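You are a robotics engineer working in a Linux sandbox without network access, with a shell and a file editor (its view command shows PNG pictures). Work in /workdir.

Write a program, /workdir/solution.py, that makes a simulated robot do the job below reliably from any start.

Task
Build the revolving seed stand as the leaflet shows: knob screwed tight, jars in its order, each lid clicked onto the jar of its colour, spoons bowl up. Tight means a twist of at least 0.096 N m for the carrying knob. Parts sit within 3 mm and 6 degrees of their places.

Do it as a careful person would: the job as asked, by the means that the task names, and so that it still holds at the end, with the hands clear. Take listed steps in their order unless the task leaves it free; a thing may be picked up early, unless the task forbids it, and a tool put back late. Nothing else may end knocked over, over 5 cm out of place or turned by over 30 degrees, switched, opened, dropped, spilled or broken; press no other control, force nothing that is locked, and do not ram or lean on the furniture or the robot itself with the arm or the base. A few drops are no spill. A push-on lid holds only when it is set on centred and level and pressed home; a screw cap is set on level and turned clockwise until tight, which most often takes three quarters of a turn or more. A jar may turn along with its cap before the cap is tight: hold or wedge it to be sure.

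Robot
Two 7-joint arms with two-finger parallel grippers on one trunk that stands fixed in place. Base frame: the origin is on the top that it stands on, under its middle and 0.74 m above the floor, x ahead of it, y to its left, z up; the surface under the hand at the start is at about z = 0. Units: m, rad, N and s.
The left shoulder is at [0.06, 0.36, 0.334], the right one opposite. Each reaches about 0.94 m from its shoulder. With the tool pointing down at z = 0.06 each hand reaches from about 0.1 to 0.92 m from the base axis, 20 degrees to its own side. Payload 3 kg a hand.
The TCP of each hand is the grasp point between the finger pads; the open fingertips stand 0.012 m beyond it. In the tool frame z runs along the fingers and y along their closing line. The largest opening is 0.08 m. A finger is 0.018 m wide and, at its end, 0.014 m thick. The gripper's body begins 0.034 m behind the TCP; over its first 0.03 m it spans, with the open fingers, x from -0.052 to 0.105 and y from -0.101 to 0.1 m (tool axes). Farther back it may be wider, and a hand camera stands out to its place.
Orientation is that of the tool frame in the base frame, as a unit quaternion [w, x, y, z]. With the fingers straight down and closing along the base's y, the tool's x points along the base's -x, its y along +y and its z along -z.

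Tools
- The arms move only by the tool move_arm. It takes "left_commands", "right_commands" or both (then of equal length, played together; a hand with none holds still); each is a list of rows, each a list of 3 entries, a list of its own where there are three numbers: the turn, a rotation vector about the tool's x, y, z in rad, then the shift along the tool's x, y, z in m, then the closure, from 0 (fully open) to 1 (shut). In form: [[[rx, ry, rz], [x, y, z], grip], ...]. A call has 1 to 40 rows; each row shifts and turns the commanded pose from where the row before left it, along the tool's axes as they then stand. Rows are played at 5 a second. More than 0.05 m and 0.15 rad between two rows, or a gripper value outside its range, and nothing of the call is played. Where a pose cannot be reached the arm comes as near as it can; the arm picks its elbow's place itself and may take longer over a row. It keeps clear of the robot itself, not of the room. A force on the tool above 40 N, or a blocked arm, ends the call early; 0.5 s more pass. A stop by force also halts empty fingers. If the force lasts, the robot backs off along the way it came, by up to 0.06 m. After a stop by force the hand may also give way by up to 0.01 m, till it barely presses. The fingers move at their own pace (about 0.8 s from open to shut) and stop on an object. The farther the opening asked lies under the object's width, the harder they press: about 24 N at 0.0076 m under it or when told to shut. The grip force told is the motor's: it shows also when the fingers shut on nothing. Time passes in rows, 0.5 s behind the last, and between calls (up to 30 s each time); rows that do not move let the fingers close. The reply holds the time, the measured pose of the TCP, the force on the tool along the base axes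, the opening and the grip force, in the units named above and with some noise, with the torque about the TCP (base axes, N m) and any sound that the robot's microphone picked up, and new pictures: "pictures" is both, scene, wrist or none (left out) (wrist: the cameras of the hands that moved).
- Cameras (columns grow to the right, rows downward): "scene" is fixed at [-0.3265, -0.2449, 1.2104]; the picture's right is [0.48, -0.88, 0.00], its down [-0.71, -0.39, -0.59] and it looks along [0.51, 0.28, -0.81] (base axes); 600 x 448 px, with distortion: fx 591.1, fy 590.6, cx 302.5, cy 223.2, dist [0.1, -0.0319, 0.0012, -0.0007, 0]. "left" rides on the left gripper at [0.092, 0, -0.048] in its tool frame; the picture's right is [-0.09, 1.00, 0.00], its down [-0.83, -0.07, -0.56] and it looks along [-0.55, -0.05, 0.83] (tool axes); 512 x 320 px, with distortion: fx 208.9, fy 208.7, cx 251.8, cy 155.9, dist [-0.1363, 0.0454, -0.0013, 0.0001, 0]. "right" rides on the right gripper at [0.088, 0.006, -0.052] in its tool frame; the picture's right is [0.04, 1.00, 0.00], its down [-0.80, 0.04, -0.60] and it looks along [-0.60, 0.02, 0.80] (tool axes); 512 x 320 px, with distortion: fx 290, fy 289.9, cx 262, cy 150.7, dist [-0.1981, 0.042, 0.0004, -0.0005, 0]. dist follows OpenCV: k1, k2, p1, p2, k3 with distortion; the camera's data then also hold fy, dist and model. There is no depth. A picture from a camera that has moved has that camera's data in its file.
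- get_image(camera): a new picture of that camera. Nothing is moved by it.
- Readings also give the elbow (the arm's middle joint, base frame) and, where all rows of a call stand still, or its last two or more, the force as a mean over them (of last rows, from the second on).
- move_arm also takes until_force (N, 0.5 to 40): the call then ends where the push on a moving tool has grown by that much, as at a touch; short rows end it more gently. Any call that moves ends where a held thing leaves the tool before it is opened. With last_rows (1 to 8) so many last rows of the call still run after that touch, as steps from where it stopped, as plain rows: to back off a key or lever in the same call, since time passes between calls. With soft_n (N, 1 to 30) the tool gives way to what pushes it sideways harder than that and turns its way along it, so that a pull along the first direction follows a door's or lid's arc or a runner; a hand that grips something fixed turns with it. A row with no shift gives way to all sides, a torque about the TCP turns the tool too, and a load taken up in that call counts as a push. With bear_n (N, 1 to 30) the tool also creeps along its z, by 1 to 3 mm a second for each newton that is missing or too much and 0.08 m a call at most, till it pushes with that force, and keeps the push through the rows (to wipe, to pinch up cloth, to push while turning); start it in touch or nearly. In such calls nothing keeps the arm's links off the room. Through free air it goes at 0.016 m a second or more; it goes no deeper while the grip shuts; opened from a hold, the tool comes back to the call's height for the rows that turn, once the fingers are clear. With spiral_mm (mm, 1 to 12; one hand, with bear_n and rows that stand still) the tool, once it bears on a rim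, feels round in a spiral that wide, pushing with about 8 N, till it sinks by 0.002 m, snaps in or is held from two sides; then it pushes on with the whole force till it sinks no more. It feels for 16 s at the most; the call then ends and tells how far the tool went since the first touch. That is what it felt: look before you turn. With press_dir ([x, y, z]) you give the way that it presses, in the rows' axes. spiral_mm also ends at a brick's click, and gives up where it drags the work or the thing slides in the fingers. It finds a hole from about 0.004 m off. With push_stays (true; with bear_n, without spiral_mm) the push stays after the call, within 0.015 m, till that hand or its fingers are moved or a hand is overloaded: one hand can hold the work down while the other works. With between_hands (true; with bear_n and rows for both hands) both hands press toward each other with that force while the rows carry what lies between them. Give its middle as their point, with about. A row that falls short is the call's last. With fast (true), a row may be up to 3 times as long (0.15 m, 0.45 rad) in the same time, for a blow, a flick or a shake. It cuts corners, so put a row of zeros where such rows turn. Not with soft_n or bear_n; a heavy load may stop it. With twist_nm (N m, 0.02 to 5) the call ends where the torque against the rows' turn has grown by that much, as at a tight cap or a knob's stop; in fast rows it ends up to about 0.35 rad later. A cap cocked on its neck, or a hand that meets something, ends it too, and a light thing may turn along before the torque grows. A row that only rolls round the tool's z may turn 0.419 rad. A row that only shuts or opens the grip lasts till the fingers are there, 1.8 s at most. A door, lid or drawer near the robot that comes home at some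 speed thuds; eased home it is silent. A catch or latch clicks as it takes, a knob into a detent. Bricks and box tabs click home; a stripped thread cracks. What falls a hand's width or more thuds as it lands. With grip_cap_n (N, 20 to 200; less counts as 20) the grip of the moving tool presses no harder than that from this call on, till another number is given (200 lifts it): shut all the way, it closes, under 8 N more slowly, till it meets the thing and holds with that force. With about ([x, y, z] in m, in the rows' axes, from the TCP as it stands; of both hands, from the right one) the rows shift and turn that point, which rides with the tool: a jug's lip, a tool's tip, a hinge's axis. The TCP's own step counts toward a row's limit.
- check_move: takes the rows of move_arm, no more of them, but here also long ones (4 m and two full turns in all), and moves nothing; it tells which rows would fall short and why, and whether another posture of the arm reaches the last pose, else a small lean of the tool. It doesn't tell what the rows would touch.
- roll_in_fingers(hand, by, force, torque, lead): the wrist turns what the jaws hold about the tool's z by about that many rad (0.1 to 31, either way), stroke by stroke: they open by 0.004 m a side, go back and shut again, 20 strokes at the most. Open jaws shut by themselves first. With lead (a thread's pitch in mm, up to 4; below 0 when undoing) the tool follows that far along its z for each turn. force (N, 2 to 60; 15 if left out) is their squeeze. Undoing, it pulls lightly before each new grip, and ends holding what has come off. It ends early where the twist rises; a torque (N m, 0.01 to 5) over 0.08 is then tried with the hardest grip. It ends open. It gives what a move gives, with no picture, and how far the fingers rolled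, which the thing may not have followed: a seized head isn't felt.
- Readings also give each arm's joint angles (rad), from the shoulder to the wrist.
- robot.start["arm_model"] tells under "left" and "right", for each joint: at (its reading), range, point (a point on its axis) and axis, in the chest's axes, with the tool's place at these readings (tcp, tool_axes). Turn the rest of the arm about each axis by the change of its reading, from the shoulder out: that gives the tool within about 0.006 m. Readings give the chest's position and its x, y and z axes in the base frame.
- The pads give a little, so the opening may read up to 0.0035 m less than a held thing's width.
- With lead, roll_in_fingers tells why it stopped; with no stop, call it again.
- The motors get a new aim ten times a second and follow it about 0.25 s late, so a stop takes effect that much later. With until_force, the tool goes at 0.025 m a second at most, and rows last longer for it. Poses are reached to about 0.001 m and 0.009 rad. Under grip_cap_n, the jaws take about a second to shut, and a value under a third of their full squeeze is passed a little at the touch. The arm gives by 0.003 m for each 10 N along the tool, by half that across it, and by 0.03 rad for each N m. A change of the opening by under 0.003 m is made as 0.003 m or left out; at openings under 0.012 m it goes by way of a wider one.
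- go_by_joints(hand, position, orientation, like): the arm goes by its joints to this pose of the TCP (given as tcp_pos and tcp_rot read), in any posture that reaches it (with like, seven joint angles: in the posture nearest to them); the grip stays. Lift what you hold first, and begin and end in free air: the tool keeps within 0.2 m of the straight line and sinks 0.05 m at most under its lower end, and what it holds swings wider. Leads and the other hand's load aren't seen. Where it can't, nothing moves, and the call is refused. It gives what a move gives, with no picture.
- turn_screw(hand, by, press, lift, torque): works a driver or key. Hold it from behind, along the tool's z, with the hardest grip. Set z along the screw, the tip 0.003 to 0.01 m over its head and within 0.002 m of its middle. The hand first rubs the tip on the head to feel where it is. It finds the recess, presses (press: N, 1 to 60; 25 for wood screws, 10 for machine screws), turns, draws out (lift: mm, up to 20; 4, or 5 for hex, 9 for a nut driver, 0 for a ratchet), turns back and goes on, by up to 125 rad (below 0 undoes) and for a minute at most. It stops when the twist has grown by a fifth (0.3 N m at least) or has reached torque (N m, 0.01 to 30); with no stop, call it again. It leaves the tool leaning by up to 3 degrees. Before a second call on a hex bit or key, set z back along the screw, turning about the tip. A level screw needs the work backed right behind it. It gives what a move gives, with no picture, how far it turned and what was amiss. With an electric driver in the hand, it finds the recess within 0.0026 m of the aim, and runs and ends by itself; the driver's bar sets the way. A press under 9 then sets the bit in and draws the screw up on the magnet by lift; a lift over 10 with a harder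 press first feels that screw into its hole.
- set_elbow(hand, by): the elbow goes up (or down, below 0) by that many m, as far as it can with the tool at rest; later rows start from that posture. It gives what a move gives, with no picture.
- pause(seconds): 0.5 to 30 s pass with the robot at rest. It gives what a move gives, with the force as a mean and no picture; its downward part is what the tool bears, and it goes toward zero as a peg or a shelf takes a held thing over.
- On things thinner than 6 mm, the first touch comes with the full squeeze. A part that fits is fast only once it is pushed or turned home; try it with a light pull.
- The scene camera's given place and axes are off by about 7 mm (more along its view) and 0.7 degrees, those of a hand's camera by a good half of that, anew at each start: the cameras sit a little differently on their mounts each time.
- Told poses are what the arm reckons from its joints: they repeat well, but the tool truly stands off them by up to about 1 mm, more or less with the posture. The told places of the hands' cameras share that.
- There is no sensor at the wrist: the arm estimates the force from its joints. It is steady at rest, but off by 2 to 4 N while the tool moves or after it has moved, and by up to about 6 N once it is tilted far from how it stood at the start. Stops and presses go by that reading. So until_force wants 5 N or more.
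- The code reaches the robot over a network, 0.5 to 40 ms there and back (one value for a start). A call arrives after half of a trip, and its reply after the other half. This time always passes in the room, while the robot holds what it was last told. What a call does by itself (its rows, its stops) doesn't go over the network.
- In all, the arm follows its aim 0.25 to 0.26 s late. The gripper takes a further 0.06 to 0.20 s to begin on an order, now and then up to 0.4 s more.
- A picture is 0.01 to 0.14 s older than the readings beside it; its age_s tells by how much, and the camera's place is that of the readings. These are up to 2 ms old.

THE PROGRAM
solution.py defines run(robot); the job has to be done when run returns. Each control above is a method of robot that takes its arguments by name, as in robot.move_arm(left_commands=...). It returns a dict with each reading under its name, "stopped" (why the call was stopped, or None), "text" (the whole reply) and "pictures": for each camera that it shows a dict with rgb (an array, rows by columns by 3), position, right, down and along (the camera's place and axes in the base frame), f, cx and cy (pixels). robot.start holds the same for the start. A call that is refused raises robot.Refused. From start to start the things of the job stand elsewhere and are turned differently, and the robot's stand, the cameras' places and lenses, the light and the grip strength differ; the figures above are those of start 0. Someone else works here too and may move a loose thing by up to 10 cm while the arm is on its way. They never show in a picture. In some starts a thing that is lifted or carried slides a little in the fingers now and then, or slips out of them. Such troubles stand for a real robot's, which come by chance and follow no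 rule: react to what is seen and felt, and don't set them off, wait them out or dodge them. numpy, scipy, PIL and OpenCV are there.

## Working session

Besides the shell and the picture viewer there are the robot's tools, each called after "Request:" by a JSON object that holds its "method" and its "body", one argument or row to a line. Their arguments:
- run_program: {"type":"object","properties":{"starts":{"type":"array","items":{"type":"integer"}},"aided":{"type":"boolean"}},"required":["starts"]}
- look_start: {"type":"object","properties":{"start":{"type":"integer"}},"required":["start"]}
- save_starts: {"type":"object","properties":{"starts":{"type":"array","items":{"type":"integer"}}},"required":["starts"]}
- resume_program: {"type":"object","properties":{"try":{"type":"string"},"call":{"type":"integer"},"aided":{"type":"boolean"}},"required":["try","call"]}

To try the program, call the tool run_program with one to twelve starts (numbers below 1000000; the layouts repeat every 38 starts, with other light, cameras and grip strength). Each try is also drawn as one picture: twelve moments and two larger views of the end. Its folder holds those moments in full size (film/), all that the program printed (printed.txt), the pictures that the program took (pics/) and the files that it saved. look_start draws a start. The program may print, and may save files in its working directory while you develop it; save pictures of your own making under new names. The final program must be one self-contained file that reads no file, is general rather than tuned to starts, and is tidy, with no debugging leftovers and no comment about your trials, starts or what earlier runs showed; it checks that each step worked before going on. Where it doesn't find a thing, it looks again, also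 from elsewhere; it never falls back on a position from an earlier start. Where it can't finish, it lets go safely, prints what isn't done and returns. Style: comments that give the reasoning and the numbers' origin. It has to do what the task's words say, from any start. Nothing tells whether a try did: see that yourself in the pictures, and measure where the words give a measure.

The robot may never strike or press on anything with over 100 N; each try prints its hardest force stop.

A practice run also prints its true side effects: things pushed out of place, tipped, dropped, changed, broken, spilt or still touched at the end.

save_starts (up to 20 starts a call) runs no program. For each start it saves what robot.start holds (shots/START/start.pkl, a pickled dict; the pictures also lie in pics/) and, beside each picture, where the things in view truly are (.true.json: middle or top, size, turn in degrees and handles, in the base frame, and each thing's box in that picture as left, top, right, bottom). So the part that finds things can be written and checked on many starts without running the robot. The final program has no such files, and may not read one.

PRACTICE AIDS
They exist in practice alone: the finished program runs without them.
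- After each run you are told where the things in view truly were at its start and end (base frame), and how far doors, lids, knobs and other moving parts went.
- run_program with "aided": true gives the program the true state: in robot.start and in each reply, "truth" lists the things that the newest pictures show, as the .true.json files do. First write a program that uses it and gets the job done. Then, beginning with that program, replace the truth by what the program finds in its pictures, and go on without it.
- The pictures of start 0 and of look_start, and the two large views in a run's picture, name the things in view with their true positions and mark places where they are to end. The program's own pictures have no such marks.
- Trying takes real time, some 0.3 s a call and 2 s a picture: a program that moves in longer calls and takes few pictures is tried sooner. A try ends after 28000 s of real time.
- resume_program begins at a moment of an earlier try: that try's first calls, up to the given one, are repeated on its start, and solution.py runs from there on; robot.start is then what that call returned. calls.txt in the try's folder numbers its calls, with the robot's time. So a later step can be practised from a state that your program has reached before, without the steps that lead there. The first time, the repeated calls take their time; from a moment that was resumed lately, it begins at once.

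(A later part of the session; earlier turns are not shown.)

```bash
cd /workdir && cat dev/p1_base.py dev/p2_things.py
```

```text
"""Build the revolving seed stand with two arms and their hand cameras.

Lengths are in mm and angles in rad; they are converted to metres only where the robot is
called. A hand pose is (x, y, z, yaw, lean): with yaw and lean 0 the fingers point down and the
camera is on the robot's side, and a positive lean swings the camera up, about the closing line.
"""
import itertools
from contextlib import contextmanager, suppress
from dataclasses import dataclass, field, replace
from functools import cached_property

import cv2
import numpy as np
from scipy.ndimage import gaussian_filter1d
from scipy.spatial.transform import Rotation

UP = np.array([0.0, 0.0, 1.0])


class Setback(Exception):
    """A step did not work out; the caller looks again and retries."""


class NoWay(Setback):
    """A pose can't be reached; nothing has moved."""


def heading(angle):
    """Level unit vector(s) at these angles from the base's x."""
    return np.stack([np.cos(angle), np.sin(angle), np.zeros_like(angle, float)], -1)


def wrap(angle, period=2 * np.pi):
    return (angle + period / 2) % period - period / 2


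def unit(vectors):
    return vectors / (np.linalg.norm(vectors, axis=-1, keepdims=True) + 1e-12)


def apart(a, b):
    """Distance between two places, seen from above."""
    return float(np.hypot(a[0] - b[0], a[1] - b[1]))


def turn(rotation_vector):
    return Rotation.from_rotvec(rotation_vector).as_matrix()


def turn_between(axes_from, axes_to):
    """Rotation vector, in the first axes, that leads to the second."""
    return Rotation.from_matrix(axes_from.T @ axes_to).as_rotvec()


def tool_axes(poses):
    return Rotation.from_euler("ZY", np.asarray(poses)[..., 3:] + [0, np.pi]).as_matrix()


def at_height(pose, z):
    return np.r_[pose[:2], z, pose[3:]]


def raised(pose, by):
    return at_height(pose, pose[2] + by)



# ---------------------------------------------------------------------------------------------
# The things
# ---------------------------------------------------------------------------------------------

AROUND = heading(np.arange(48) * np.pi / 24)
THIRDS = np.arange(3) * 2 * np.pi / 3
COLOURS = ("green", "pink", "yellow")


def circle(z, radius, offset=0.0, angle=0.0):
    """An edge as rows of (point, tangent)."""
    around = heading(np.linspace(0, 2 * np.pi, int(np.clip(6 * radius, 24, 144)), endpoint=False))
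    return np.stack([radius * around + offset * heading(angle) + z * UP, np.cross(UP, around)], 1)


def straight(a, b):
    points = np.linspace(a, b, 30)
    return np.stack([points, unit(np.gradient(points, axis=0))], 1)


class Shape:
    """A kind of part, with its z along its axis and its origin in the middle of its underside.

    profile: (z, radius[, radius along y]) from the bottom up, the solid whose outline is sought.
    marks: other edges that show. colour: log ratios red/green, green/blue and log brightness, each
    less the table's, so that light and colour cast drop out. patch: (z, radius) of the disc that
    shows this colour. leeway: how far the brightness may stray. period: the turn after which it
    looks the same, if it isn't round. bulk: the cylinders (radius, top) that the hand keeps off.
    tray: the radius of a thin floor that hides what is under it.
    """

    def __init__(self, profile=(), marks=(), colour=None, patch=None, leeway=0.35, period=0, bulk=(), tray=0):
        self.colour, self.patch, self.leeway, self.period, self.tray = colour, patch, leeway, period, tray
        self.marks = np.concatenate([np.zeros((0, 2, 3)), *marks])
        self.profile = np.array([(row[0], row[1], row[-1]) for row in profile], float)
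        if not profile:
            return
        self.bulk = bulk or [(self.profile[:, 1:].max(), self.profile[-1, 0])]
        self.radius, self.height = np.max(self.bulk, axis=0)
        levels = [self.profile[0] * [1, 0, 0], self.profile[0]]
        for a, b in zip(self.profile, self.profile[1:]):
            levels += list(np.linspace(a, b, int((b[0] - a[0]) / 2.5) + 2)[1:])
        z, wide, deep = np.array(levels + [self.profile[-1] * [1, 0, 0]]).T
        self.mesh = mesh = np.c_[wide, deep, z][:, None] * (AROUND + UP)
        onward = np.roll(mesh, -1, 1)
        self.face_centres = (mesh[1:] + mesh[:-1] + onward[1:] + onward[:-1]) / 4
        self.face_normals = np.cross(onward[1:] - mesh[:-1], mesh[1:] - onward[:-1])

    def edges(self, eye):
        """The marks, and the outline: where faces toward the eye meet faces turned from it."""
        if not len(self.profile):
            return self.marks
        mesh, shown = self.mesh, ((eye - self.face_centres) * self.face_normals).sum(-1) > 0
        level = np.stack([mesh, unit(np.roll(mesh, -1, 1) - np.roll(mesh, 1, 1))], 2)[1:-1]
        rising = np.stack([(mesh[1:] + mesh[:-1]) / 2, unit(mesh[1:] - mesh[:-1])], 2)
        return np.concatenate([self.marks, level[shown[1:] != shown[:-1]],
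                               rising[shown != np.roll(shown, 1, 1)]])

    def holds(self, points):
        """Which points lie over 0.4 mm deep in the solid; less would let an outline hide itself."""
        (x, y, z), (levels, wide, deep) = np.moveaxis(points, -1, 0), self.profile.T
        within = np.hypot(x / np.interp(z, levels, wide - 0.4), y / np.interp(z, levels, deep - 0.4)) < 1
        in_tray = (np.hypot(x, y) < self.tray) & (z > 0) & (z < 2.6)
        return in_tray | within & (z > levels[0] + 0.4) & (z < levels[-1] - 0.4)


# The sizes of the parts, measured in close pictures.
HOLE_RING, SOCKET_RING = 43.0, 54.0  # the plate's jar holes, and the spoon sockets opposite them
STEEL = (-0.04, -0.12, 0.15)
FOOT = Shape([(3.2, 61.7), (10.5, 61.9), (14, 45), (16, 4), (90, 4), (91, 3.2)],
             colour=(-0.21, 0, -0.65), patch=(12, 62), bulk=[(62, 17), (5, 91)])
BEARING = Shape([(0.3, 18.3), (10, 18.8)], [circle(10, 18.8), circle(9.5, 4.4)],
                STEEL, (8, 19), leeway=0.7)
DISH = Shape([(3, 11.8), (17.8, 11.8)], [circle(17.8, 11.8), circle(17.8, 4.2), circle(9.7, 72.8)],
             STEEL, (6, 73), leeway=0.7, bulk=[(73, 10), (12, 18)], tray=72)
SLEEVE = Shape([(0.9, 9.9), (15, 9.9)], colour=(-0.03, -0.09, -1.0), patch=(8, 11))
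PLATE = Shape([(0.3, 72), (3.4, 72), (3.5, 11.7), (19.6, 11.7)],
              [circle(19.6, 11.7), circle(19.6, 4.2)]
              + [circle(3.5, 21.9, HOLE_RING, angle) for angle in THIRDS]
              + [circle(16.5, 6, -SOCKET_RING, angle) for angle in THIRDS],
              STEEL, (4, 72), leeway=0.7, period=THIRDS[1], bulk=[(72, 4), (62, 17), (12, 20)])
KNOB = Shape([(0, 11.9), (4, 11.9), (8.5, 8), (30, 7), (36, 8.8), (40, 14), (45, 15.1), (52.5, 15.1),
              (57.7, 11.7)], colour=(0.28, 0.18, -0.54), patch=(15, 22))
SPOON = Shape([(0, 3), (76, 3), (80, 2.6, 6.3), (84, 3.2, 8.3), (88.5, 3.4, 9), (93, 3.2, 8.4),
               (97, 2.6, 6.9), (100, 1.8, 4.6), (102, 0.6, 1)],
              colour=(0.22, 0.7, -0.3), patch=(88, 9), period=np.pi)
# Clear glass hardly shows, so a jar is told by its seeds and its coloured band.
JARS = {name: Shape([(2.5, 19), (44, 19), (44.1, 20.9), (51.6, 21.1)], [circle(51.6, 21.1)],
                    colour, (40, 21), bulk=[(21, 62)])
        for name, colour in zip(COLOURS, [(-0.18, 0.34, -0.3), (0.23, -0.21, 0), (0.14, 0.51, 0)])}
LIDS = {name: Shape([(0.6, 23.1), (11.4, 23.3), (12, 22)], colour=colour, patch=(9, 24))
        for name, colour in zip(COLOURS, [(-0.5, 0.33, -0.36), (0.63, -0.47, 0), (0.16, 0.8, 0.26)])}
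BANDS = {JARS[name]: LIDS[name].colour for name in COLOURS}
BLOCK = Shape([(0, 80, 14), (32, 80, 14)])  # as far as it hides the spoons
FINISHED = Shape([(0, 76), (140, 76)], bulk=[(76, 97), (16, 140)])  # the room that the stand will take

# How a loose part can rest: (tilt of its axis, height of its origin, where along it the colour shows).
# The knob lies on the rims of its base and head; the spoons stand in their block.
RESTS = {shape: [(0, 0, shape.patch[0]), (np.pi / 2, shape.radius, shape.height / 2), (np.pi, shape.height, 3)][:count]
         for count, shapes in ((1, (FOOT, DISH, PLATE)), (2, (BEARING, SLEEVE, *JARS.values())), (3, LIDS.values()))
         for shape in shapes}
RESTS[KNOB] = [(np.radians(86), 11.9, 32), (0, 0, 48)]
RESTS[SPOON] = [(0, 8, 88), (np.pi / 2, 3.2, 88)]

# The leaflet is an A3 sheet that leans back by 30 degrees. Its origin is on the table, under the
# middle of its view "from above"; x points away from the reader and y to the reader's left.
SHEET = np.array([[0, -1, 0], [0.5, 0, 0.866]])
SHEET_CORNERS = np.array([(-335, 253), (-335, -44), (85, -44), (85, 253)]) @ SHEET + 44 * UP
LEAFLET = Shape(marks=[straight(a, b) for a, b in zip(SHEET_CORNERS, SHEET_CORNERS[1:])]
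                + [circle(0, 36)[::3, :, :2] @ SHEET + [44 * UP, 0 * UP]])
PRINTED = [(-0.45, 0.2, -0.55), (0.5, -0.4, -0.2), (0.16, 0.7, 0.05)]  # the three lids in that view
# The wall rises behind the table's far edge, which shows on both sides of the leaflet.
WALL = Shape(marks=[straight((0, side * 260, 0), (0, side * 580, 0)) for side in (-1, 1)])


@dataclass
class Handling:
    width: float  # between the pads
    grip: float  # the TCP's height over the part's origin
    entry: float = 0  # the origin's height over the table as it meets its seat's mouth
    home: float = 0  # and when it is all the way on
    pinch: float = 0  # where along it the pads take it when it lies on its side
    floor: float = 0  # the part's own face under the fingertips
    leans: tuple = (0, 0.36, 0.72, -0.45)


SPINDLE_TOP = 91.0
# The palm is 34 mm behind the TCP, so the two lowest parts go down the spindle only in a leaning hand.
HANDLING = {
    FOOT: Handling(8, 66),
    BEARING: Handling(36.5, 13.5, SPINDLE_TOP, 16.3, pinch=5, leans=(0.72,)),
    DISH: Handling(23.7, 17, SPINDLE_TOP, 26.4, floor=3.5, leans=(0.72,)),
    SLEEVE: Handling(18.5, 15, SPINDLE_TOP, 44.5, pinch=9),
    PLATE: Handling(23.7, 17, SPINDLE_TOP, 59.6, floor=3.5),
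    KNOB: Handling(29, 48, SPINDLE_TOP, 79.8, pinch=47, leans=(0,)),
    SPOON: Handling(6, 71.5, 76.2, 29.3, pinch=65),
    **{shape: Handling(41, 57, 63.2, 29.3, pinch=50) for shape in JARS.values()},
    **{shape: Handling(46.2, 13.5, 91.3, 83, pinch=6) for shape in LIDS.values()},
}


@dataclass(eq=False)
class Thing:
    name: str
    shape: Shape
    place: np.ndarray = None  # None while it isn't known
    axes: np.ndarray = field(default_factory=lambda: np.eye(3))
    tumbled: bool = False  # it may have ended on any face, and hasn't been seen from close by since

    @property
    def yaw(self):
        """Where its x points, or its axis if it lies."""
        return np.arctan2(*self.axes[1::-1, 2 if self.lying else 0])

    @property
    def tilt(self):
        return np.arccos(np.clip(self.axes[2, 2], -1, 1))

    @property
    def upright(self):
        return self.tilt < 0.5

    @property
    def lying(self):
        return 0.5 <= self.tilt < np.pi - 0.5

    @property
    def handling(self):
        return HANDLING[self.shape]

    @property
    def rests(self):
        return sorted(RESTS[self.shape], key=lambda rest: abs(rest[0] - self.tilt))

    @property
    def middle(self):
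        return self.along(self.shape.height / 2)

    @property
    def surface(self):
        return self.shape.mesh[:, ::4].reshape(-1, 3) @ self.axes.T + self.place

    def along(self, z):
        return self.place + z * self.axes[:, 2]

    def local(self, points):
        return (points - self.place) @ self.axes

    def come_to_rest(self):
        """Let go on the table, it drops into the nearest of its resting poses."""
        tilt, lift, _ = self.rests[0]
        self.place, self.axes = at_height(self.place, lift), turn(self.yaw * UP) @ turn([0, tilt, 0])
        return self

    def become(self, other):
        self.place, self.axes = other.place, other.axes

    def move(self, shift, rotation, pivot):
        self.place, self.axes = pivot + shift + rotation @ (self.place - pivot), rotation @ self.axes
        return self
```

```bash
cd /workdir && cat dev/p2_vision.py
```

```text
# ---------------------------------------------------------------------------------------------
# Seeing
# ---------------------------------------------------------------------------------------------

# How far a fit may move a thing: standard deviations of x, y, z and of the turns about them.
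ON_TABLE = (10, 10, 0.05, 0.001, 0.001, 0.3)
IN_SEAT = (10, 10, 0.3, 0.03, 0.03, 0.3)
ON_STAND = (10, 10, 0.2, 0.001, 0.001, 0.3)
IN_HAND = (2, 0.1, 0.5, 0.005, 0.08, 0.02)  # the pads centre a thing, but it can slide and swing between them
ON_ITS_WAY = (2, 2, 5, 0.05, 0.05, 0.3)
SEEN = 0.3  # the least agreement with the pictures at which an outline counts as found


def freedom_of(loose):
    """A spoon has play in its block; all else lies flat on the table."""
    return IN_SEAT if loose.shape is SPOON and loose.upright else ON_TABLE


def sample(image, pixels):
    """The image between its pixels; zero outside."""
    grid = pixels.reshape(-1, pixels.shape[-2], 2).astype(np.float32)
    return cv2.remap(image, grid, None, cv2.INTER_LINEAR).reshape(*pixels.shape[:-1], -1)


def grain(rgb, clear):
    """Each pixel's edge direction, and whether the pixel is clear.

    The angle is doubled, so that it doesn't matter which side is the darker one. All steps over
    about 4 grey levels a pixel count alike, and clutter averages out to zero.
    """
    smooth = cv2.GaussianBlur(rgb, (0, 0), 0.9)
    x, y = np.gradient(smooth, axis=1), np.gradient(smooth, axis=0)
    xx, xy, yy = (cv2.transform(product, np.ones((1, 3)) / 3) for product in (x * x, x * y, y * y))
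    scale = clear / (xx + yy + 4 ** 2)
    return np.dstack([(xx - yy) * scale, 2 * xy * scale, clear])


class View:
    """A new picture from a hand's camera."""

    def __init__(self, arm, picture):
        self.arm, self.picture = arm, picture
        self.told_axes = Rotation.from_matrix(
            np.array([picture[key] for key in ("right", "down", "along")]).T).as_matrix()
        self.rgb = picture["rgb"].astype(np.float32)
        clear = np.zeros(self.rgb.shape[:2], np.float32)
        clear[1:-1, 1:-1] = 1
        for side in (-1, 1):
            finger = np.array([(x, side * (arm.width / 2 + y), z) for x in (-10, 10) for y, z in
                               ((0, 12), (14, 12), (0, -13), (22, -6), (20, -36), (52, -36))])
            pixels = self.project(arm.tcp + finger @ arm.axes.T).clip(-2000, 2000)
            cv2.fillConvexPoly(clear, cv2.convexHull(pixels.astype(np.int32)), 0)
        self.clear = cv2.erode(clear, np.ones((7, 7)))
        self.grain = grain(self.rgb, self.clear)

    @property
    def eye(self):
        return (np.array(self.picture["position"]) * 1000 - self.arm.table * UP
                + self.told_axes @ self.arm.mount[:3])

    def project(self, points):
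        lens = self.picture
        k1, k2, p1, p2, _ = lens["dist"]
        seen = (points - self.eye) @ (self.told_axes @ turn(self.arm.mount[3:]))
        x, y = (seen[..., k] / np.maximum(seen[..., 2], 1) for k in (0, 1))
        # The lens's polynomial holds only as far as the picture's corners.
        reach = 1.6 * (lens["cx"] ** 2 + lens["cy"] ** 2) / lens["f"] ** 2
        square = np.minimum(x * x + y * y, reach)
        scale = 1 + square * (k1 + k2 * square) + 2 * (p1 * y + p2 * x) * (square < reach)
        return np.stack([lens["f"] * (x * scale + p2 * square) + lens["cx"],
                         lens["fy"] * (y * scale + p1 * square) + lens["cy"]], -1)

    def outline(self, group, others=()):
        """The group's edge points that nothing hides, and their normals in the picture."""
        eye, found = self.eye, []
        for thing in group:
            edges = thing.shape.edges(thing.local(eye)) @ thing.axes.T
            edges[:, 0] += thing.place
            found.append(edges)
        edges = np.concatenate(found)
        cells = (self.project(edges[:, 0]) / 2).round() @ [1, 1000]  # one point in two pixels will do
        edges = edges[np.unique(cells, return_index=True)[1]]
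        for thing in [*group, *others]:
            if len(thing.shape.profile) and apart(thing.place, group[0].place) < 170:
                steps = np.arange(1, 2 * thing.shape.height + 60, 2.5)[:, None, None]
                rays = edges[:, 0] + steps * unit(eye - edges[:, 0])
                edges = edges[~thing.shape.holds(thing.local(rays)).any(0)]
        onward = unit(self.project(edges[:, 0] + 0.1 * edges[:, 1]) - self.project(edges[:, 0]))
        return edges[:, 0], onward[:, ::-1] * [1, -1]

    def agreement(self, points, normals):
        """Sums over outline points: how well the picture's edges run along them, and how many show."""
        if not len(normals):
            return np.zeros((2, *points.shape[:-2]))
        cosine, sine, clear = np.moveaxis(sample(self.grain, self.project(points)), -1, 0)
        x, y = normals.T
        return np.array([cosine @ (x * x - y * y) + sine @ (2 * x * y), clear.sum(-1)])

    def offsets(self, points, normals, reach):
        """For each outline point: the pixels to the strongest edge near it, and whether there is one."""
        steps = np.arange(-reach - 1, reach + 1.1, 0.2)
        pixels = self.project(points)
        colours = sample(self.rgb, pixels[:, None] + steps[:, None] * normals[:, None])
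        change = np.linalg.norm(gaussian_filter1d(colours, 3, axis=1, order=1, mode="nearest"), axis=2) * 5
        peaks = change[:, 1:-1] * (change[:, 1:-1] >= np.maximum(change[:, 2:], change[:, :-2]))
        best = np.argmax(peaks * np.exp(-(steps[1:-1] / reach) ** 2), 1)
        return steps[1:-1][best], (peaks.max(1) > 4) & (sample(self.clear, pixels)[:, 0] > 0.99)

    @cached_property
    def tints(self):
        """Every pixel's colour as in Shape.colour. Most of the space between the arms is bare table."""
        red, green, blue = cv2.split(np.log(self.rgb + 10))
        tints = np.dstack([red - green, green - blue, (red + green) / 2])
        pixels = self.project(level_grid((300, 0), (150, 450), 15))
        seen = sample(self.clear, pixels)[..., 0] > 0.99
        return tints - np.median(sample(tints, pixels)[seen] if seen.sum() > 50 else tints[self.clear > 0], 0)

    def likeness(self, colour, leeway):
        """0 to 1 for each pixel. Cameras differ in saturation, so strong colours get more room."""
        spread = np.r_[np.array([0.05, 0.07]) + 0.25 * np.abs(colour[:2]), leeway]
        return (np.exp(-0.5 * (((self.tints - colour) / spread) ** 2).sum(2)) * self.clear).astype(np.float32)


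def colour_match(thing, views):
    """0 to 1: how well the pictures show a thing's colour. Of a lying jar that is the band's, which tells its ends."""
    shape, colour, (z, radius) = thing.shape, thing.shape.colour, thing.shape.patch
    centre = thing.along(z) if thing.upright or shape is SPOON else thing.middle
    if thing.lying and shape in BANDS:
        centre, radius, colour = thing.along(48) + 21 * UP, 3, BANDS[shape]
    points = centre + np.concatenate([share * min(radius, shape.radius) * AROUND[::4] for share in (0.3, 0.65)])
    total, count = sum(sample(np.dstack([view.likeness(colour, shape.leeway), view.clear]),
                              view.project(points)).sum(0) for view in views)
    return total / (count + 1)


def looks_hollow(lid, views):
    """Whether a flat lid shows its inside, which is half as bright by the wall; its top is evenly lit."""
    shades = []
    for view in views:
        pixels = view.project(at_height(lid.place, 12) + np.multiply.outer([6, 18], AROUND))
        if sample(view.clear, pixels).min() > 0.99:
            middle, by_the_wall = sample(view.tints, pixels)[..., 2]
            shades.append(np.median(middle) - np.percentile(by_the_wall, 25))
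    return np.median(shades or [0]) > 0.15


def either_way(reach, step, direction=UP):
    """Shifts or turns along a direction, from -reach to reach."""
    count = int(reach / step + 0.5)
    return np.outer(step * np.arange(-count, count + 1), direction)


def level_grid(centre, reach, step):
    """Points on the table, as rows by columns by 3."""
    counts = np.broadcast_to(reach, 2) // step
    x, y = np.meshgrid(*[middle + step * np.arange(-n, n + 1) for middle, n in zip(centre, counts)])
    return np.dstack([x, y, 0 * x]).astype(float)


def search(group, views, shifts=0 * UP, turns=(0 * UP,), others=(), pivot=None):
    """Try these shifts and turns on a rigid group; leave it where its outline lies best on edges.

    Returns the mean agreement there: 0.4 to 0.9 on the thing itself, about 0 on anything else.
    """
    pivot = group[0].place if pivot is None else pivot
    shifts = np.reshape(shifts, (-1, 1, 3))
    scores = []
    for rotation in turns:
        turned = [replace(thing).move(0, turn(rotation), pivot) for thing in group]
        outlines = [view.outline(turned, [thing for thing in others if thing not in group]) for view in views]
        total, count = sum(view.agreement(points + shifts, normals)
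                           for view, (points, normals) in zip(views, outlines))
        scores.append(total / (count + 15))  # the 15 keeps a few stray points from scoring high
    row, column = np.unravel_index(np.argmax(scores), np.shape(scores))
    for thing in group:
        thing.move(shifts[column, 0], turn(turns[row]), pivot)
    return scores[row][column]


def leverage(slopes, arms, axes):
    """Pixels across each edge for a shift along these axes and a turn about them."""
    return np.c_[slopes @ axes, np.cross(arms, slopes) @ axes]


def fit(groups, views, freedom, others=(), arms=(), reaches=(5, 3, 2, 1.5, 1.5)):
    """Draw rigid groups onto the nearest edges, to a fraction of a pixel (weighted Gauss-Newton).

    The freedom counts about a group's first thing, along level axes that are turned with it.
    With arms, their cameras' mounts are fitted too; these are told to about 4 mm and 0.4 degrees.
    """
    spread = np.concatenate([freedom] * len(groups) + [(4, 4, 6, 0.008, 0.008, 0.008)] * len(arms))
    moved = np.concatenate([np.zeros(6)] * len(groups) + [arm.mount for arm in arms])
    frames = [turn(group[0].yaw * UP) for group in groups]
    for reach in reaches:
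        normal_matrix, pull = np.diag(spread ** -2), -moved / spread ** 2
        for (index, group), view in itertools.product(enumerate(groups), views):
            points, normals = view.outline(group, [thing for thing in others if thing not in group])
            if not len(points):
                continue
            offsets, found = view.offsets(points, normals, reach)
            slopes = ((view.project(points + 0.01 * np.eye(3)[:, None]) - view.project(points))
                      * normals).sum(2).T / 0.01
            rows = np.zeros((len(points), len(spread) // 6, 6))
            rows[:, index] = leverage(slopes, points - group[0].place, frames[index])
            if view.arm in arms:
                rows[:, len(groups) + arms.index(view.arm)] = -leverage(slopes, points - view.eye, view.told_axes)
            rows = rows.reshape(len(points), -1)
            weighted = rows.T * found / (1 + (offsets / (reach / 3)) ** 2)
            normal_matrix += weighted @ rows
            pull += weighted @ offsets
        steps = np.linalg.solve(normal_matrix, pull)
        moved += steps
        for group, frame, step in zip(groups, frames, steps.reshape(-1, 6)):
            pivot = group[0].place
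            for thing in group:
                thing.move(frame @ step[:3], turn(frame @ step[3:]), pivot)
        for arm, mount in zip(arms, moved.reshape(-1, 6)[len(groups):]):
            arm.mount = mount.copy()


TABLE_STEP = 3
TABLE = level_grid((330, 0), (480, 760), TABLE_STEP)


def colour_map(views, colour, z, leeway=0.35):
    """How much each place at this height over the table has the colour, in all views that show it."""
    total, count = cv2.split(sum(sample(np.dstack([view.likeness(colour, leeway), view.clear]),
                                        view.project(TABLE + z * UP)) for view in views))
    return total / (count + 0.5)


def ring_map(views, z, radius):
    """How well a level circle about each place lies on edges, in all views that show it."""
    total = 0
    for view in views:
        pixels = view.project(TABLE + z * UP)
        total += grain(sample(view.rgb, pixels), cv2.erode(sample(view.clear, pixels), None))
    x, y, _ = cv2.split(level_grid((0, 0), radius + 6, TABLE_STEP))
    ring, doubled = np.exp(-((np.hypot(x, y) - radius) / 3) ** 2), 2 * np.arctan2(y, x)
    cosine, sine, count = (cv2.filter2D(layer, -1, kernel * ring / ring.sum()) for layer, kernel
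                           in zip(cv2.split(total), (np.cos(doubled), np.sin(doubled), 1)))
    return np.maximum(cosine + sine, 0) / (count + 1)


def blurred(chart, radius):
    return cv2.GaussianBlur(chart, (0, 0), radius / TABLE_STEP)


def peaks(chart, count, spacing, least=0):
    """The places of a chart's highest peaks."""
    for _ in range(count):
        if chart.max() <= least:
            break
        place = TABLE.reshape(-1, 3)[np.argmax(chart)]
        chart = np.where(np.linalg.norm(TABLE - place, axis=2) < spacing, -1, chart)
        yield place
```

```bash
cd /workdir && cat dev/p2_room.py
```

```text
class Room:
    """What stands where."""

    def __init__(self):
        self.shoulders = []
        self.foot, self.bearing, self.dish, self.sleeve, self.plate, self.knob = self.column = [
            Thing("foot", FOOT), Thing("bearing", BEARING), Thing("dish", DISH),
            Thing("sleeve", SLEEVE), Thing("plate", PLATE), Thing("knob", KNOB, axes=turn([0, np.pi / 2, 0]))]
        self.jars = [Thing(name + " jar", JARS[name]) for name in COLOURS]
        self.lids = [Thing(name + " lid", LIDS[name]) for name in COLOURS]
        self.spoons = [Thing(f"spoon {number}", SPOON) for number in (1, 2, 3)]
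        self.parts = self.column + self.jars + self.lids + self.spoons  # in the leaflet's order
        self.leaflet, self.wall = Thing("leaflet", LEAFLET), Thing("wall", WALL)
        self.block = Thing("spoon block", BLOCK)
        self.spread = np.zeros(len(AROUND))  # how far out parts have lain, in each direction
        self.built = []
        self.clockwise = None  # whether green, pink and yellow follow each other so, from above

    @property
    def next_part(self):
        return next((part for part in self.parts if part not in self.built), None)

    def solids(self, skip=()):
        return [part for part in self.parts if part.place is not None and part not in skip]

    @property
    def screens(self):
        """All that may hide an outline."""
        return self.solids() + [self.block] * (self.block.place is not None)

    def gap(self, points, skip=(), wary=True, allowance=0):
        """The distance from each point to the nearest thing, the table apart.

        Wary: more than a hand's reach beyond where the parts lie, other people's things may stand.
        The allowance is added for the robot's own parts, which it also keeps clear of by itself.
        """
        x, y, z = np.moveaxis(points, -1, 0)

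        def outside(*excesses):
            return np.sqrt(sum(np.maximum(excess, 0) ** 2 for excess in excesses))

        # The camera mast's foot, bracket and post, and the arms' bases.
        gaps = [outside(np.hypot(x, y) - 50, z - 70), outside(x - 68, abs(y) - 25, z - 135),
                outside(np.hypot(x + 0.23 * (z - 100), y) - 18)]
        gaps += [outside(np.hypot(x - x.clip(shoulder[0] - back, shoulder[0]), y - shoulder[1]) - radius, z - top)
                 for shoulder in self.shoulders for radius, top, back in ((86, 60, 75), (76, 150, 75), (76, 400, 0))]
        gaps = [np.min(gaps, axis=0) + allowance]
        if wary:
            gaps.append(outside(125 - (points @ AROUND.T - self.spread).max(-1), z - 125))
        if self.wall.place is not None:
            gaps.append(outside(-self.wall.local(points)[..., 0]))
        if self.leaflet.place is not None:
            ahead, left, _ = np.moveaxis(self.leaflet.local(points), -1, 0)
            gaps.append(outside(0.5 * (z - 44) - 0.866 * ahead - 5, abs(left - 125) - 218, z - 270))
        if self.block.place is not None:
            along, across, _ = np.moveaxis(abs(self.block.local(points)), -1, 0)
            gaps += [outside(along - 77, across - 27, z - 7), outside(along - 72, across - 15, z - 32)]
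        for thing in self.solids(skip):
            ahead, left, up = np.moveaxis(thing.local(points), -1, 0)
            under = 0 if thing.upright else -up  # the hand comes from above, so never under a thing
            gaps += [outside(np.hypot(ahead, left) - radius, up - top, under) for radius, top in thing.shape.bulk]
        return np.min(gaps, axis=0)

    # -- the stand ----------------------------------------------------------------------------

    def spoke(self, part):
        """The direction from the spindle to the place of a jar, lid or spoon."""
        slot = (self.parts.index(part) - len(self.column)) % 3
        return self.plate.yaw + (-1 if self.clockwise else 1) * THIRDS[slot] + np.pi * (part in self.spoons)

    def seat(self, part):
        """Where a part's origin is to end."""
        if part in self.column:
            place = self.foot.along(SPINDLE_TOP)
        elif part in self.lids:
            place = self.jars[self.lids.index(part)].along(58)
        else:
            ring = HOLE_RING if part in self.jars else SOCKET_RING
            place = self.plate.place + ring * heading(self.spoke(part))
        return at_height(place, part.handling.home)

    def is_started(self, part):
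        """Whether it is on the spindle, in its hole or on its jar, if perhaps not all the way."""
        return (part is self.next_part and part.place is not None and apart(part.place, self.seat(part)) < 6
                and 10 < part.place[2] < part.handling.entry - 1.5)

    def is_home(self, part):
        """The task allows 3 mm; pictures from above tell a height to about 1 mm."""
        return (part.place[2] < part.handling.home + 3.5 and part.tilt < np.radians(7)
                and apart(part.middle, self.seat(part)) < 3.5)

    def see_on_seat(self, part, views):
        """Seek a part anywhere between its seat's mouth and home; True if it is there."""
        handling = part.handling
        trial = replace(part, place=self.seat(part), axes=turn(part.yaw * UP))
        heights = np.outer(np.arange(-2, handling.entry - handling.home + 2, 1.5), UP)
        others = [thing for thing in self.screens if thing is not part]
        search([trial], views, level_grid((0, 0), 4.5, 1.5)[:, :, None] + heights,
               either_way(part.shape.period / 2, 0.07), others)
        fit([[trial]], views, ON_ITS_WAY, others)
        # Round steel parts are much alike, and so are a hole's rim and a jar's band, but for their colour.
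        if (search([trial], views, others=others) < SEEN + 0.1 * (part in self.column)
                or trial.place[2] < handling.home - 4
                or part in self.jars + self.lids and colour_match(trial, views) < 0.1):
            return False
        part.become(trial)
        return True

    def see_stand(self, views, reach=12):
        """Bring the stand up to date as a whole, then its jars and spoons, which have play."""
        column = [thing for thing in self.column if thing in self.built or self.is_started(thing)]
        before = replace(self.foot)
        search(column, views, level_grid((0, 0), reach, 2))
        if self.plate in column:
            search(column, views, turns=either_way(THIRDS[1] / 2, 0.035))
        for thing in self.built[len(column):]:
            thing.move(self.foot.place - before.place, self.foot.axes @ before.axes.T, before.place)
        fit([column], views, ON_STAND, self.screens)
        if self.plate in column:
            fit([[self.plate]], views, IN_SEAT, self.screens, reaches=(3, 2, 1.5))
        jars = [[jar] + [lid] * (lid in self.built) for jar, lid in zip(self.jars, self.lids) if jar in self.built]
        if jars:
            fit(jars, views, IN_SEAT, self.screens)
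        for spoon in set(self.spoons) & set(self.built):
            spoon.place, spoon.axes = self.seat(spoon), turn(spoon.yaw * UP)
        return search(column, views, others=self.screens)

    # -- finding ------------------------------------------------------------------------------

    def find_stand(self, views):
        """The stand, where it was or else within reach of a push; and whether the next part is on it."""
        part, before = self.next_part, [replace(thing) for thing in self.built]
        if part is not None and not self.see_on_seat(part, views):
            part.place = None
        if self.see_stand(views) < SEEN + 0.1 and self.see_stand(views, reach=110) < SEEN:
            for thing, was in zip(self.built, before):
                thing.become(was)
            if self.built != [self.foot]:
                raise Setback("the stand wasn't found")
            self.built.clear()

    def find_leaflet(self, views):
        """The leaflet, by its three lids side by side; their order; and the wall behind it."""
        chart = np.prod([blurred(colour_map(views, colour, 44), 16) for colour in PRINTED], axis=0)
        tries = [replace(self.leaflet, place=place) for place in peaks(chart, 3, 50)]
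        scores = [search([leaflet], views, level_grid((0, 0), 24, 4), either_way(0.9, 0.02)) for leaflet in tries]
        if max(scores, default=0) < SEEN:
            raise Setback("the leaflet wasn't found")
        self.leaflet = leaflet = tries[np.argmax(scores)]
        fit([[leaflet]], views, ON_TABLE)
        # The lids are drawn 21.5 mm from the middle; each colour's direction is its weighted mean.
        ring = leaflet.place + (21.5 * AROUND[:, :2] @ SHEET + 44 * UP) @ leaflet.axes.T
        green, pink, yellow = (
            unit(sum(sample(view.likeness(colour, 0.5), view.project(ring))[:, 0] for view in views) @ AROUND)
            for colour in PRINTED)
        self.clockwise = np.cross(pink - green, yellow - green)[2] < 0
        # The leaflet's prop ends 170 mm behind it. Without a clear edge, the wall is taken to be there.
        self.wall.become(replace(leaflet, place=leaflet.place + leaflet.axes @ [170, 125, 0]))
        wall, away = replace(self.wall), leaflet.axes[:, 0]
        if search([wall], views, np.outer(np.arange(-20, 200, 3), away), either_way(0.35, 0.007)) > 0.2:
            self.wall = wall

    def sightings(self, thing, views, tilt, lift, along):
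        """Where a thing may rest in this way, with scores: by colour, then by outline at the likeliest places."""
        shape, lying = thing.shape, 0 < tilt < np.pi
        z, radius = lift + along * np.cos(tilt), shape.patch[1]
        chart = colour_map(views, shape.colour, z, shape.leeway)
        if lying or shape in (KNOB, SPOON):
            chart = blurred(chart, radius / 2) - blurred(chart, 1.2 * radius)
        else:
            chart = blurred(chart, radius / 2) * ring_map(views, z, radius)
        level = z if shape is SPOON else 0  # at which nothing else can be where it is
        chart *= self.gap(TABLE + level * UP, [thing], wary=False) > 0.6 * radius
        turns = either_way(np.pi / 2 if lying else shape.period / 2, min(8 / max(radius, along * lying), 0.3))
        others = [other for other in self.screens if other is not thing]
        for place, yaw in itertools.product(peaks(chart, 4, radius + 10, 0.02), (0, np.pi)[:1 + lying]):
            near = [view for view in views if sample(view.clear, view.project(place[None] + z * UP)) > 0]
            if not near:
                continue
            axes = turn(yaw * UP) @ turn([0, tilt, 0])
            trial = replace(thing, place=at_height(place - along * axes[:, 2], lift), axes=axes)
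            search([trial], near, level_grid((0, 0), 12, 2), turns, pivot=place)
            fit([[trial]], near, freedom_of(trial), reaches=(3, 2))
            agreement = search([trial], near, others=others)
            free = self.gap(at_height(trial.along(along), level), [thing], wary=False) > 0
            right_face = lying or thing not in self.lids or looks_hollow(trial, near) != trial.upright
            if agreement > SEEN and free and right_face and (match := colour_match(trial, near)) > 0.1:
                yield agreement * np.sqrt(match), trial

    def find(self, thing, views):
        """Seek a loose thing all over the table; on its other faces too, if it has tumbled or doesn't show."""
        found = []
        for rest in thing.rests:
            found += self.sightings(thing, views, *rest)
            if found and not thing.tumbled:
                break
            thing.tumbled = True
        thing.place = None
        if found:
            thing.become(max(found, key=lambda sighting: sighting[0])[1])

    def find_all(self, views, arms=()):
        """Find every loose part. The plain ones come first: they rule out places for the others,
        and with arms they serve to set those arms' cameras right for the fine ones."""
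        def find_each(things):
            for thing in things:
                if thing.place is None:
                    self.find(thing, views)

        for part in self.parts:
            if part not in self.built and not self.is_started(part):
                part.place = None
        find_each([*self.lids, *self.jars, self.foot])
        if arms:
            fit([[thing] for thing in self.solids(self.built[1:]) + [self.leaflet]], views, ON_TABLE, self.screens,
                arms, reaches=(8, 6, 4, 3, 2))
        find_each([self.plate, self.dish, *self.spoons])
        standing = [spoon.place for spoon in self.solids(self.built) if spoon in self.spoons and spoon.upright]
        if len(standing) == 3:
            a, b = max(itertools.combinations(standing, 2), key=lambda pair: apart(*pair))
            self.block.place = at_height((a + b) / 2, 0)
            self.block.axes = turn(np.arctan2(*(b - a)[1::-1]) * UP)
        find_each([self.knob, self.sleeve, self.bearing])
        self.spread = np.max([self.spread] + [AROUND @ part.middle for part in self.solids()], axis=0)
```

```bash
cd /workdir && cat dev/p3_arm.py
```

```text
# ---------------------------------------------------------------------------------------------
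# The arms
# ---------------------------------------------------------------------------------------------

STEEP = 0.8  # a hand that leans more than this can reach in under and between the robot's own parts


def hover(pose):
    """Where the fingertips wait over a grip, clear of the part."""
    return raised(pose, 35 if pose[4] > STEEP else 60)


def backed_off(pose):
    """A steeply leaning hand drawn back, along its fingers, out of such a nook."""
    return pose - np.r_[90 * tool_axes(pose)[:, 2], 0, 0] * (pose[4] > STEEP)


def hand_balls(opening):
    """The hand as balls (x, y, z, radius) in the tool frame, from the gripper's data sheet."""
    half = opening / 2
    # Fingers: 18 wide, 14 thick at the pads and flaring out to 27 above them.
    balls = [(x, side * (half + y), z, 0) for side in (-1, 1) for x in (-9, 0, 9)
             for y, z in ((0, 12), (14, 12), (14, -4), (21, -13), (27, -22))]
    # Palm, from 34 behind the TCP; the box on its -x side; the camera on its +x side.
    balls += [(x, y, -42, 8) for x in (-13, 0, 13) for y in np.linspace(-96, 96, 15)]
    balls += [(0, y, -68, 26) for y in np.linspace(-80, 80, 7)]
    balls += [(x, y, -50, 5) for x in (-35, -49) for y in (-13, 0, 13)]
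    balls += [(x, y, z, 14) for x, z in ((84, -64), (102, -58)) for y in (-14, 14)]
    # The column up to the wrist.
    balls += [(0, 0, z, 52) for z in (-105, -150, -200, -240)] + [(70, 0, -95, 25)]
    return np.array(balls, float)


def lowest_tcp(lean):
    """How low the TCP may come over the table: the fingertips 1.5 mm clear of it, the rest 3 mm."""
    balls = hand_balls(0)
    margins = np.where(balls[:, 3] > 0, balls[:, 3] + 3, 1.5)
    return (margins - balls[:, :3] @ tool_axes([0, 0, 0, 0, lean])[2]).max()


class Kinematics:
    """The arm's joints from robot.start["arm_model"], to rank poses before check_move is asked."""

    FREE = [0, 1, 3, 4, 5, 6]  # joint 3 stays at 0, the elbow-up posture that the arm prefers

    def __init__(self, model, chest):
        self.rest = np.array(model["at"])
        self.low, self.high = np.array(model["range"]).T
        self.points = (np.array(model["point"]) + chest) * 1000
        self.axes = unit(np.array(model["axis"]))
        self.tcp = (np.array(model["tcp"]) + chest) * 1000
        self.tool = np.array(model["tool_axes"]).T
        self.shoulder = self.points[0]

    def bearing(self, places):
        reach = np.asarray(places)[..., :2] - self.shoulder[:2]
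        return np.arctan2(reach[..., 1], reach[..., 0])

    def forward(self, joints):
        rotation, shift, points, axes = np.eye(3)[None], np.zeros((len(joints), 3)), [], []
        for point, axis, change in zip(self.points, self.axes, (joints - self.rest).T):
            points.append(rotation @ point + shift)
            rotation = rotation @ turn(np.outer(change, axis))
            axes.append(rotation @ axis)
            shift = points[-1] - rotation @ point
        return (rotation @ self.tcp + shift, rotation @ self.tool,
                np.stack(points, 1), np.stack(axes, 1))

    def solve(self, poses):
        """Joint angles, their least distance to a limit (-1: out of reach) and the joints' places."""
        poses = np.atleast_2d(poses)
        goal, bearing = tool_axes(poses), self.bearing(poses)
        # Newton steps from a half-bent arm that already faces the goal and has its wrist rolled.
        joints = np.tile([0.0, 0.1, 0.0, 2.2, 0.0, 0.9, 0.0], (len(poses), 1))
        joints[:, 0] = bearing * self.axes[0, 2]
        joints[:, 6] = (bearing - poses[:, 3]) * self.axes[0, 2]
        for _ in range(12):
            tcp, tool, points, axes = self.forward(joints)
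            twist = Rotation.from_matrix(goal @ tool.transpose(0, 2, 1)).as_rotvec()
            error = np.c_[(poses[:, :3] - tcp) / 300, twist]
            rows = np.dstack([np.cross(axes, tcp[:, None] - points) / 300, axes])[:, self.FREE]
            step = np.linalg.solve(rows @ rows.transpose(0, 2, 1) + 0.002 * np.eye(6),
                                   rows @ error[..., None])[..., 0]
            joints[:, self.FREE] += step / np.maximum(1, 2 * abs(step).max(1, keepdims=True))
        slack = np.minimum(joints - self.low, self.high - joints).min(1)
        return joints, np.where(np.linalg.norm(error, axis=1) < 0.003, slack, -1), points


class Arm:
    """One arm. It keeps the commanded pose, since the rows of move_arm are steps from that."""

    def __init__(self, robot, side, room):
        self.robot, self.side, self.room = robot, side, room
        self.kin = Kinematics(robot.start["arm_model"][side], robot.start["chest position"])
        room.shoulders.append(self.kin.shoulder)
        self.outward = np.sign(self.kin.shoulder[1])
        self.mount = np.zeros(6)  # correction of the camera's told place and axes
        self.table = -5.0  # the table's height as this arm reckons it, until it is felt
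        self.calibrated = False
        self.heard = ""
        self.load = self.in_hand = None  # the Thing in the fingers, and its pose in the tool frame
        self.load_width = 0
        self.read(robot.start)
        self.aim, self.aim_axes, self.opening = self.tcp, self.axes, self.width

    def read(self, reply):
        self.text = reply["text"]
        self.heard += " ".join(line for line in self.text.splitlines() if "heard" in line)
        self.tcp = np.array(reply[self.side + "_tcp_pos"]) * 1000 - self.table * UP
        self.axes = Rotation.from_quat(np.roll(reply[self.side + "_tcp_rot"], -1)).as_matrix()
        self.joints = np.array(reply[self.side + "_joint angles"])
        self.width = reply[self.side + "_gripper_width"] * 1000
        self.push = reply[self.side + "_contact_force"][2]
        self.twist = reply[self.side + "_ft_torque"][2]
        if self.load is not None:
            self.load.become(replace(self.in_hand).move(self.tcp, self.axes, 0))

    def hold(self, thing):
        self.load, self.in_hand = thing, replace(thing).move(-self.tcp, self.axes.T, self.tcp)
        self.load_width = self.width

    def view(self):
        return View(self, self.robot.get_image(camera=self.side)["pictures"][self.side])

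    def trust_reading(self, share):
        """Draw the reckoned command toward the reading."""
        self.aim = self.aim + share * (self.tcp - self.aim)
        self.aim_axes = self.aim_axes @ turn(share * turn_between(self.aim_axes, self.axes))

    @property
    def pose(self):
        """The commanded pose; its yaw is unwound by the wrist's roll, which spans over a half turn."""
        rough = self.kin.bearing(self.aim) - self.joints[6] * self.kin.axes[0, 2]
        closing, along = self.aim_axes[:, 1], self.aim_axes[:, 2]
        yaw = rough + wrap(np.arctan2(-closing[0], closing[1]) - rough)
        return np.r_[self.aim, yaw, np.arctan2(-along @ heading(yaw), -along[2])]

    def polar(self, pose):
        """(radius, bearing, z, yaw against the bearing, lean) about the shoulder."""
        bearing = self.kin.bearing(pose)
        return np.array([apart(pose, self.kin.shoulder), bearing, pose[2], pose[3] - bearing, pose[4]])

    def from_polar(self, radius, bearing, z, yaw, lean):
        return np.r_[(self.kin.shoulder + radius * heading(bearing))[:2], z, yaw + bearing, lean]

    def poses(self, place, yaws, lean):
        """Poses at one place, their yaws unwound toward the middle of the wrist's roll."""
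        middle = self.kin.bearing(place) - (self.kin.low[6] + self.kin.high[6]) / 2 * self.kin.axes[0, 2]
        return np.array([np.r_[place, middle + wrap(yaw - middle), lean] for yaw in yaws])

    # -- moves --------------------------------------------------------------------------------

    def steps(self, poses):
        """The turn and shift from each pose to the next, in the tool's axes."""
        place, axes = self.aim, self.aim_axes
        for pose, next_axes in zip(poses, tool_axes(poses)):
            yield turn_between(axes, next_axes), (pose[:3] - place) @ axes
            place, axes = pose[:3], next_axes

    def rows(self, steps):
        closure = float(np.clip(1 - self.opening / 80, 0, 1))
        return {self.side + "_commands": [[rotation.tolist(), (shift / 1000).tolist(), closure]
                                          for rotation, shift in steps]}

    def send(self, rows, pushing=False, **options):
        """One call of move_arm. True if a touch or twist that was asked for ended it."""
        reply = self.robot.move_arm(**rows, **options)
        self.read(reply)
        why = reply["stopped"] or ("out of reach" if "out of reach" in self.text else "")
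        if "row's line" in why or "bear_n" in options:
            self.aim = at_height(self.aim, self.tcp[2])
        if "row's line" not in why:
            # Each stop puts the reckoning off by a millimetre or so; free moves make up for that.
            self.trust_reading(1 if why or "spiral_mm" in options else 0 if pushing else 0.3)
        if self.load is not None and self.width < self.load_width - 3.5:
            lost, self.load = self.load, None
            lost.place, lost.tumbled = None, True
            raise Setback(f"the {lost.name} slipped out of the fingers")
        # A spiral always tells why it ended; even a slow touch can jolt the reading past the force limit.
        expected = "asked" in why or "spiral_mm" in options or "its limit" in why and "until_force" in options
        if why and not expected:
            raise Setback(f"the {self.side} arm {why.split(';')[0]}")
        return bool(why)

    def play(self, poses, **options):
        """Move through poses, one a row."""
        for part in np.array_split(np.array(poses), -(-len(poses) // 40)):
            rows = self.rows(self.steps(part))
            self.aim, self.aim_axes = part[-1, :3], tool_axes(part[-1])
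            if self.send(rows, **options):
                return True
        return False

    def line(self, goal, step=15.0, **options):
        """Straight move, at most `step` mm and 0.14 rad a row (a row may turn 0.15)."""
        start = self.pose
        count = max(np.linalg.norm(goal[:3] - start[:3]) / step, np.hypot(*(goal - start)[3:]) / 0.13)
        return self.play(np.linspace(start, goal, int(count) + 2)[1:], **options)

    def rest(self, count=1, **options):
        return self.send(self.rows([(0 * UP, 0 * UP)] * count), pushing=True, **options)

    def grip(self, opening, **options):
        self.opening = opening
        self.rest(**options)

    def settle(self, target, point=0 * UP):
        """Bring a point of the tool frame right to a target. The joints stick, so that the tool
        stops up to 1.5 mm off its aim; the aim is moved on by most of what is missing."""
        for _ in range(4):
            miss = target - self.tcp - self.axes @ point
            if np.linalg.norm(miss * [1, 1, 0.5]) < 0.6:
                break
            self.line(self.pose + np.r_[0.7 * miss, 0, 0], 5)

    def sink(self, by, force, step=5.0):
        """Straight down; True if a touch ended it."""
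        return self.line(raised(self.pose, -by), step, until_force=force)

    # -- planning -----------------------------------------------------------------------------

    def sweep(self, corners, step):
        """Poses along corners given in polar form: arcs about the shoulder keep the elbow's bend."""
        poses = []
        for a, b in zip(corners, corners[1:]):
            radius, bearing, z, yaw, lean = b - a
            length = np.linalg.norm([radius, bearing * max(a[0], b[0]), z * (2 if z < 0 else 1)])
            count = max(length, np.hypot(yaw + bearing, lean) * max(step / 0.13, 110)) / step
            poses += [self.from_polar(*p) for p in np.linspace(a, b, int(np.ceil(count)) + 1)[1:]]
        return np.array(poses or [self.from_polar(*corners[-1])])

    def clearance(self, poses, opening, skip=(), load=()):
        """For each pose: the slack of the joints, and the gap from hand, wrist and load to the room."""
        poses = np.atleast_2d(poses)
        _, slack, joints = self.kin.solve(poses)
        hand = hand_balls(opening)
        centres = [poses[:, None, :3] + hand[:, :3] @ tool_axes(poses).transpose(0, 2, 1)]
        # The wrist and the lower forearm, about 130 mm thick with their housings.
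        centres += [(joints[:, 4] + share * (joints[:, 3] - joints[:, 4]))[:, None]
                    for share in (0, 0.2, 0.4)]
        centres += [poses[:, None, :3] + np.reshape(load, (-1, 3))]
        radii = np.r_[hand[:, 3], [70] * 3, np.zeros(len(load))]
        centres = np.concatenate(centres, 1)
        over_table = np.where(radii > 0, centres[..., 2], np.inf)  # only the fingers come close to it
        gap = self.room.gap(centres, skip, allowance=0.4 * radii)
        return slack, (np.minimum(gap, over_table) - radii).min(1)

    def rate(self, poses, opening, skip=(), swing=(0,)):
        """What it costs to come down to each pose and swing there; infinite where that can't be done."""
        checked = [poses + [0, 0, 0, yaw, 0] for yaw in swing] + [[backed_off(hover(pose)) for pose in poses]]
        slack, gap = np.reshape(self.clearance(np.concatenate(checked), opening, skip), (2, len(checked), -1)).min(1)
        stretch = (np.linalg.norm(poses[:, :2] - self.kin.shoulder[:2], axis=1) - 450) / 250
        cost = 0.15 / slack.clip(0.01) + 12 / gap.clip(1, 30) + stretch ** 2 + 0.1 * abs(poses[:, 3] - self.pose[3])
        return np.where((slack > 0.04) & (gap > 2.5), cost, np.inf)

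    def load_points(self):
        """The underside of what is carried, from the TCP, as a disc that covers any turn of it."""
        if self.load is None:
            return ()
        reach = self.load.surface - self.tcp
        radius = np.linalg.norm(reach[:, :2], axis=1).max()
        depth = max(-reach[:, 2].min(), np.linalg.norm(self.in_hand.place))
        return np.concatenate([share * radius * AROUND[::2] - depth * UP for share in (0.3, 0.65, 1)])

    def clear_routes(self, first, last):
        """Corners of the ways that rise, cross over clear of the room and come down; the lowest first."""
        start, end = self.polar(first), self.polar(last)
        skip, load, lowest = [self.load], self.load_points(), max(start[2], end[2])
        for z in [lowest] + [z for z in (110, 140, 175, 215, 260, 320, 380) if z > lowest + 10]:
            a, b = at_height(start, z), at_height(end, z)
            ends = self.clearance([self.from_polar(*a), self.from_polar(*b)], self.opening, skip, load)
            # Straight on; or with all turning done in the roomy middle of the arm's reach, to which the hand
            # may have to go on an arc inside the mast, or before it rises all the way.
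            middle = np.r_[450, np.clip((a[1] + b[1]) / 2, -0.7, 0.7), z]
            via = [np.r_[middle, a[3], a[4] / 2], np.r_[middle, b[3], b[4] / 2]]
            arc_a, arc_b = (np.r_[pose[0], middle[1], pose[2:]] for pose in (a, b))
            low_a, low_b = (at_height(pose, np.clip(175, pose[2], z)) for pose in (start, end))
            for corners in ([a, b], [a, *via, b], [a, arc_a, *via, arc_b, b], [low_a, *via, low_b]):
                slack, gap = self.clearance(self.sweep(corners, 15), self.opening, skip, load)
                if slack.min() >= 0 and gap.min() >= np.clip(ends[1].min() - 2, 2, 15):
                    yield [start, *corners, end]

    def route(self, goal, then=()):
        """The lowest clear way to a pose that the robot's own check allows, with the poses `then`; or None."""
        here, ends = self.pose, [(self.pose, goal)]
        if max(here[4], goal[4]) > STEEP:
            ends.append((backed_off(here), backed_off(goal)))
        for first, last in ends:
            for crossing in itertools.islice(self.clear_routes(first, last), 3):
                corners = [self.polar(here), *crossing, self.polar(goal)]
                poses = self.sweep(corners, 45)
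                poses = [*poses[::-(len(poses) // 36 + 1)][::-1], *then]
                verdict = self.robot.check_move(**self.rows(self.steps(poses)))["text"]
                if "fall short" not in verdict:
                    return corners
                if "no clear posture" in verdict:
                    return None
        return None

    def reaches(self, pose):
        """Whether the robot's own check lets the hand come down to a pose."""
        return self.route(hover(pose), [pose]) is not None

    def travel(self, goal):
        corners = self.route(goal)
        if corners is None:
            raise NoWay(f"the {self.side} arm finds no clear way")
        self.play(self.sweep(corners, 45 if self.load is None else 30))

    def park(self):
        """High and swung out to its own side, where it leaves the table to the other arm."""
        goal = self.from_polar(280, 0.8 * self.outward, 380, 0, 0)
        if np.linalg.norm(goal[:3] - self.aim) > 5:
            with suppress(NoWay):
                self.travel(goal)
        # If the arm has wound itself into an odd posture, it goes back to the usual one by its joints.
        usual = self.kin.solve(goal)[0][0]
        if abs(self.joints - usual).max() > 0.8:
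            if self.aim[2] < 200:
                self.line(at_height(self.pose, 200))
            quaternion = np.roll(Rotation.from_matrix(tool_axes(goal)).as_quat(), 1)
            self.read(self.robot.go_by_joints(hand=self.side, position=((goal[:3] + self.table * UP) / 1000).tolist(),
                                              orientation=quaternion.tolist(), like=usual.tolist()))
            self.trust_reading(1)
```

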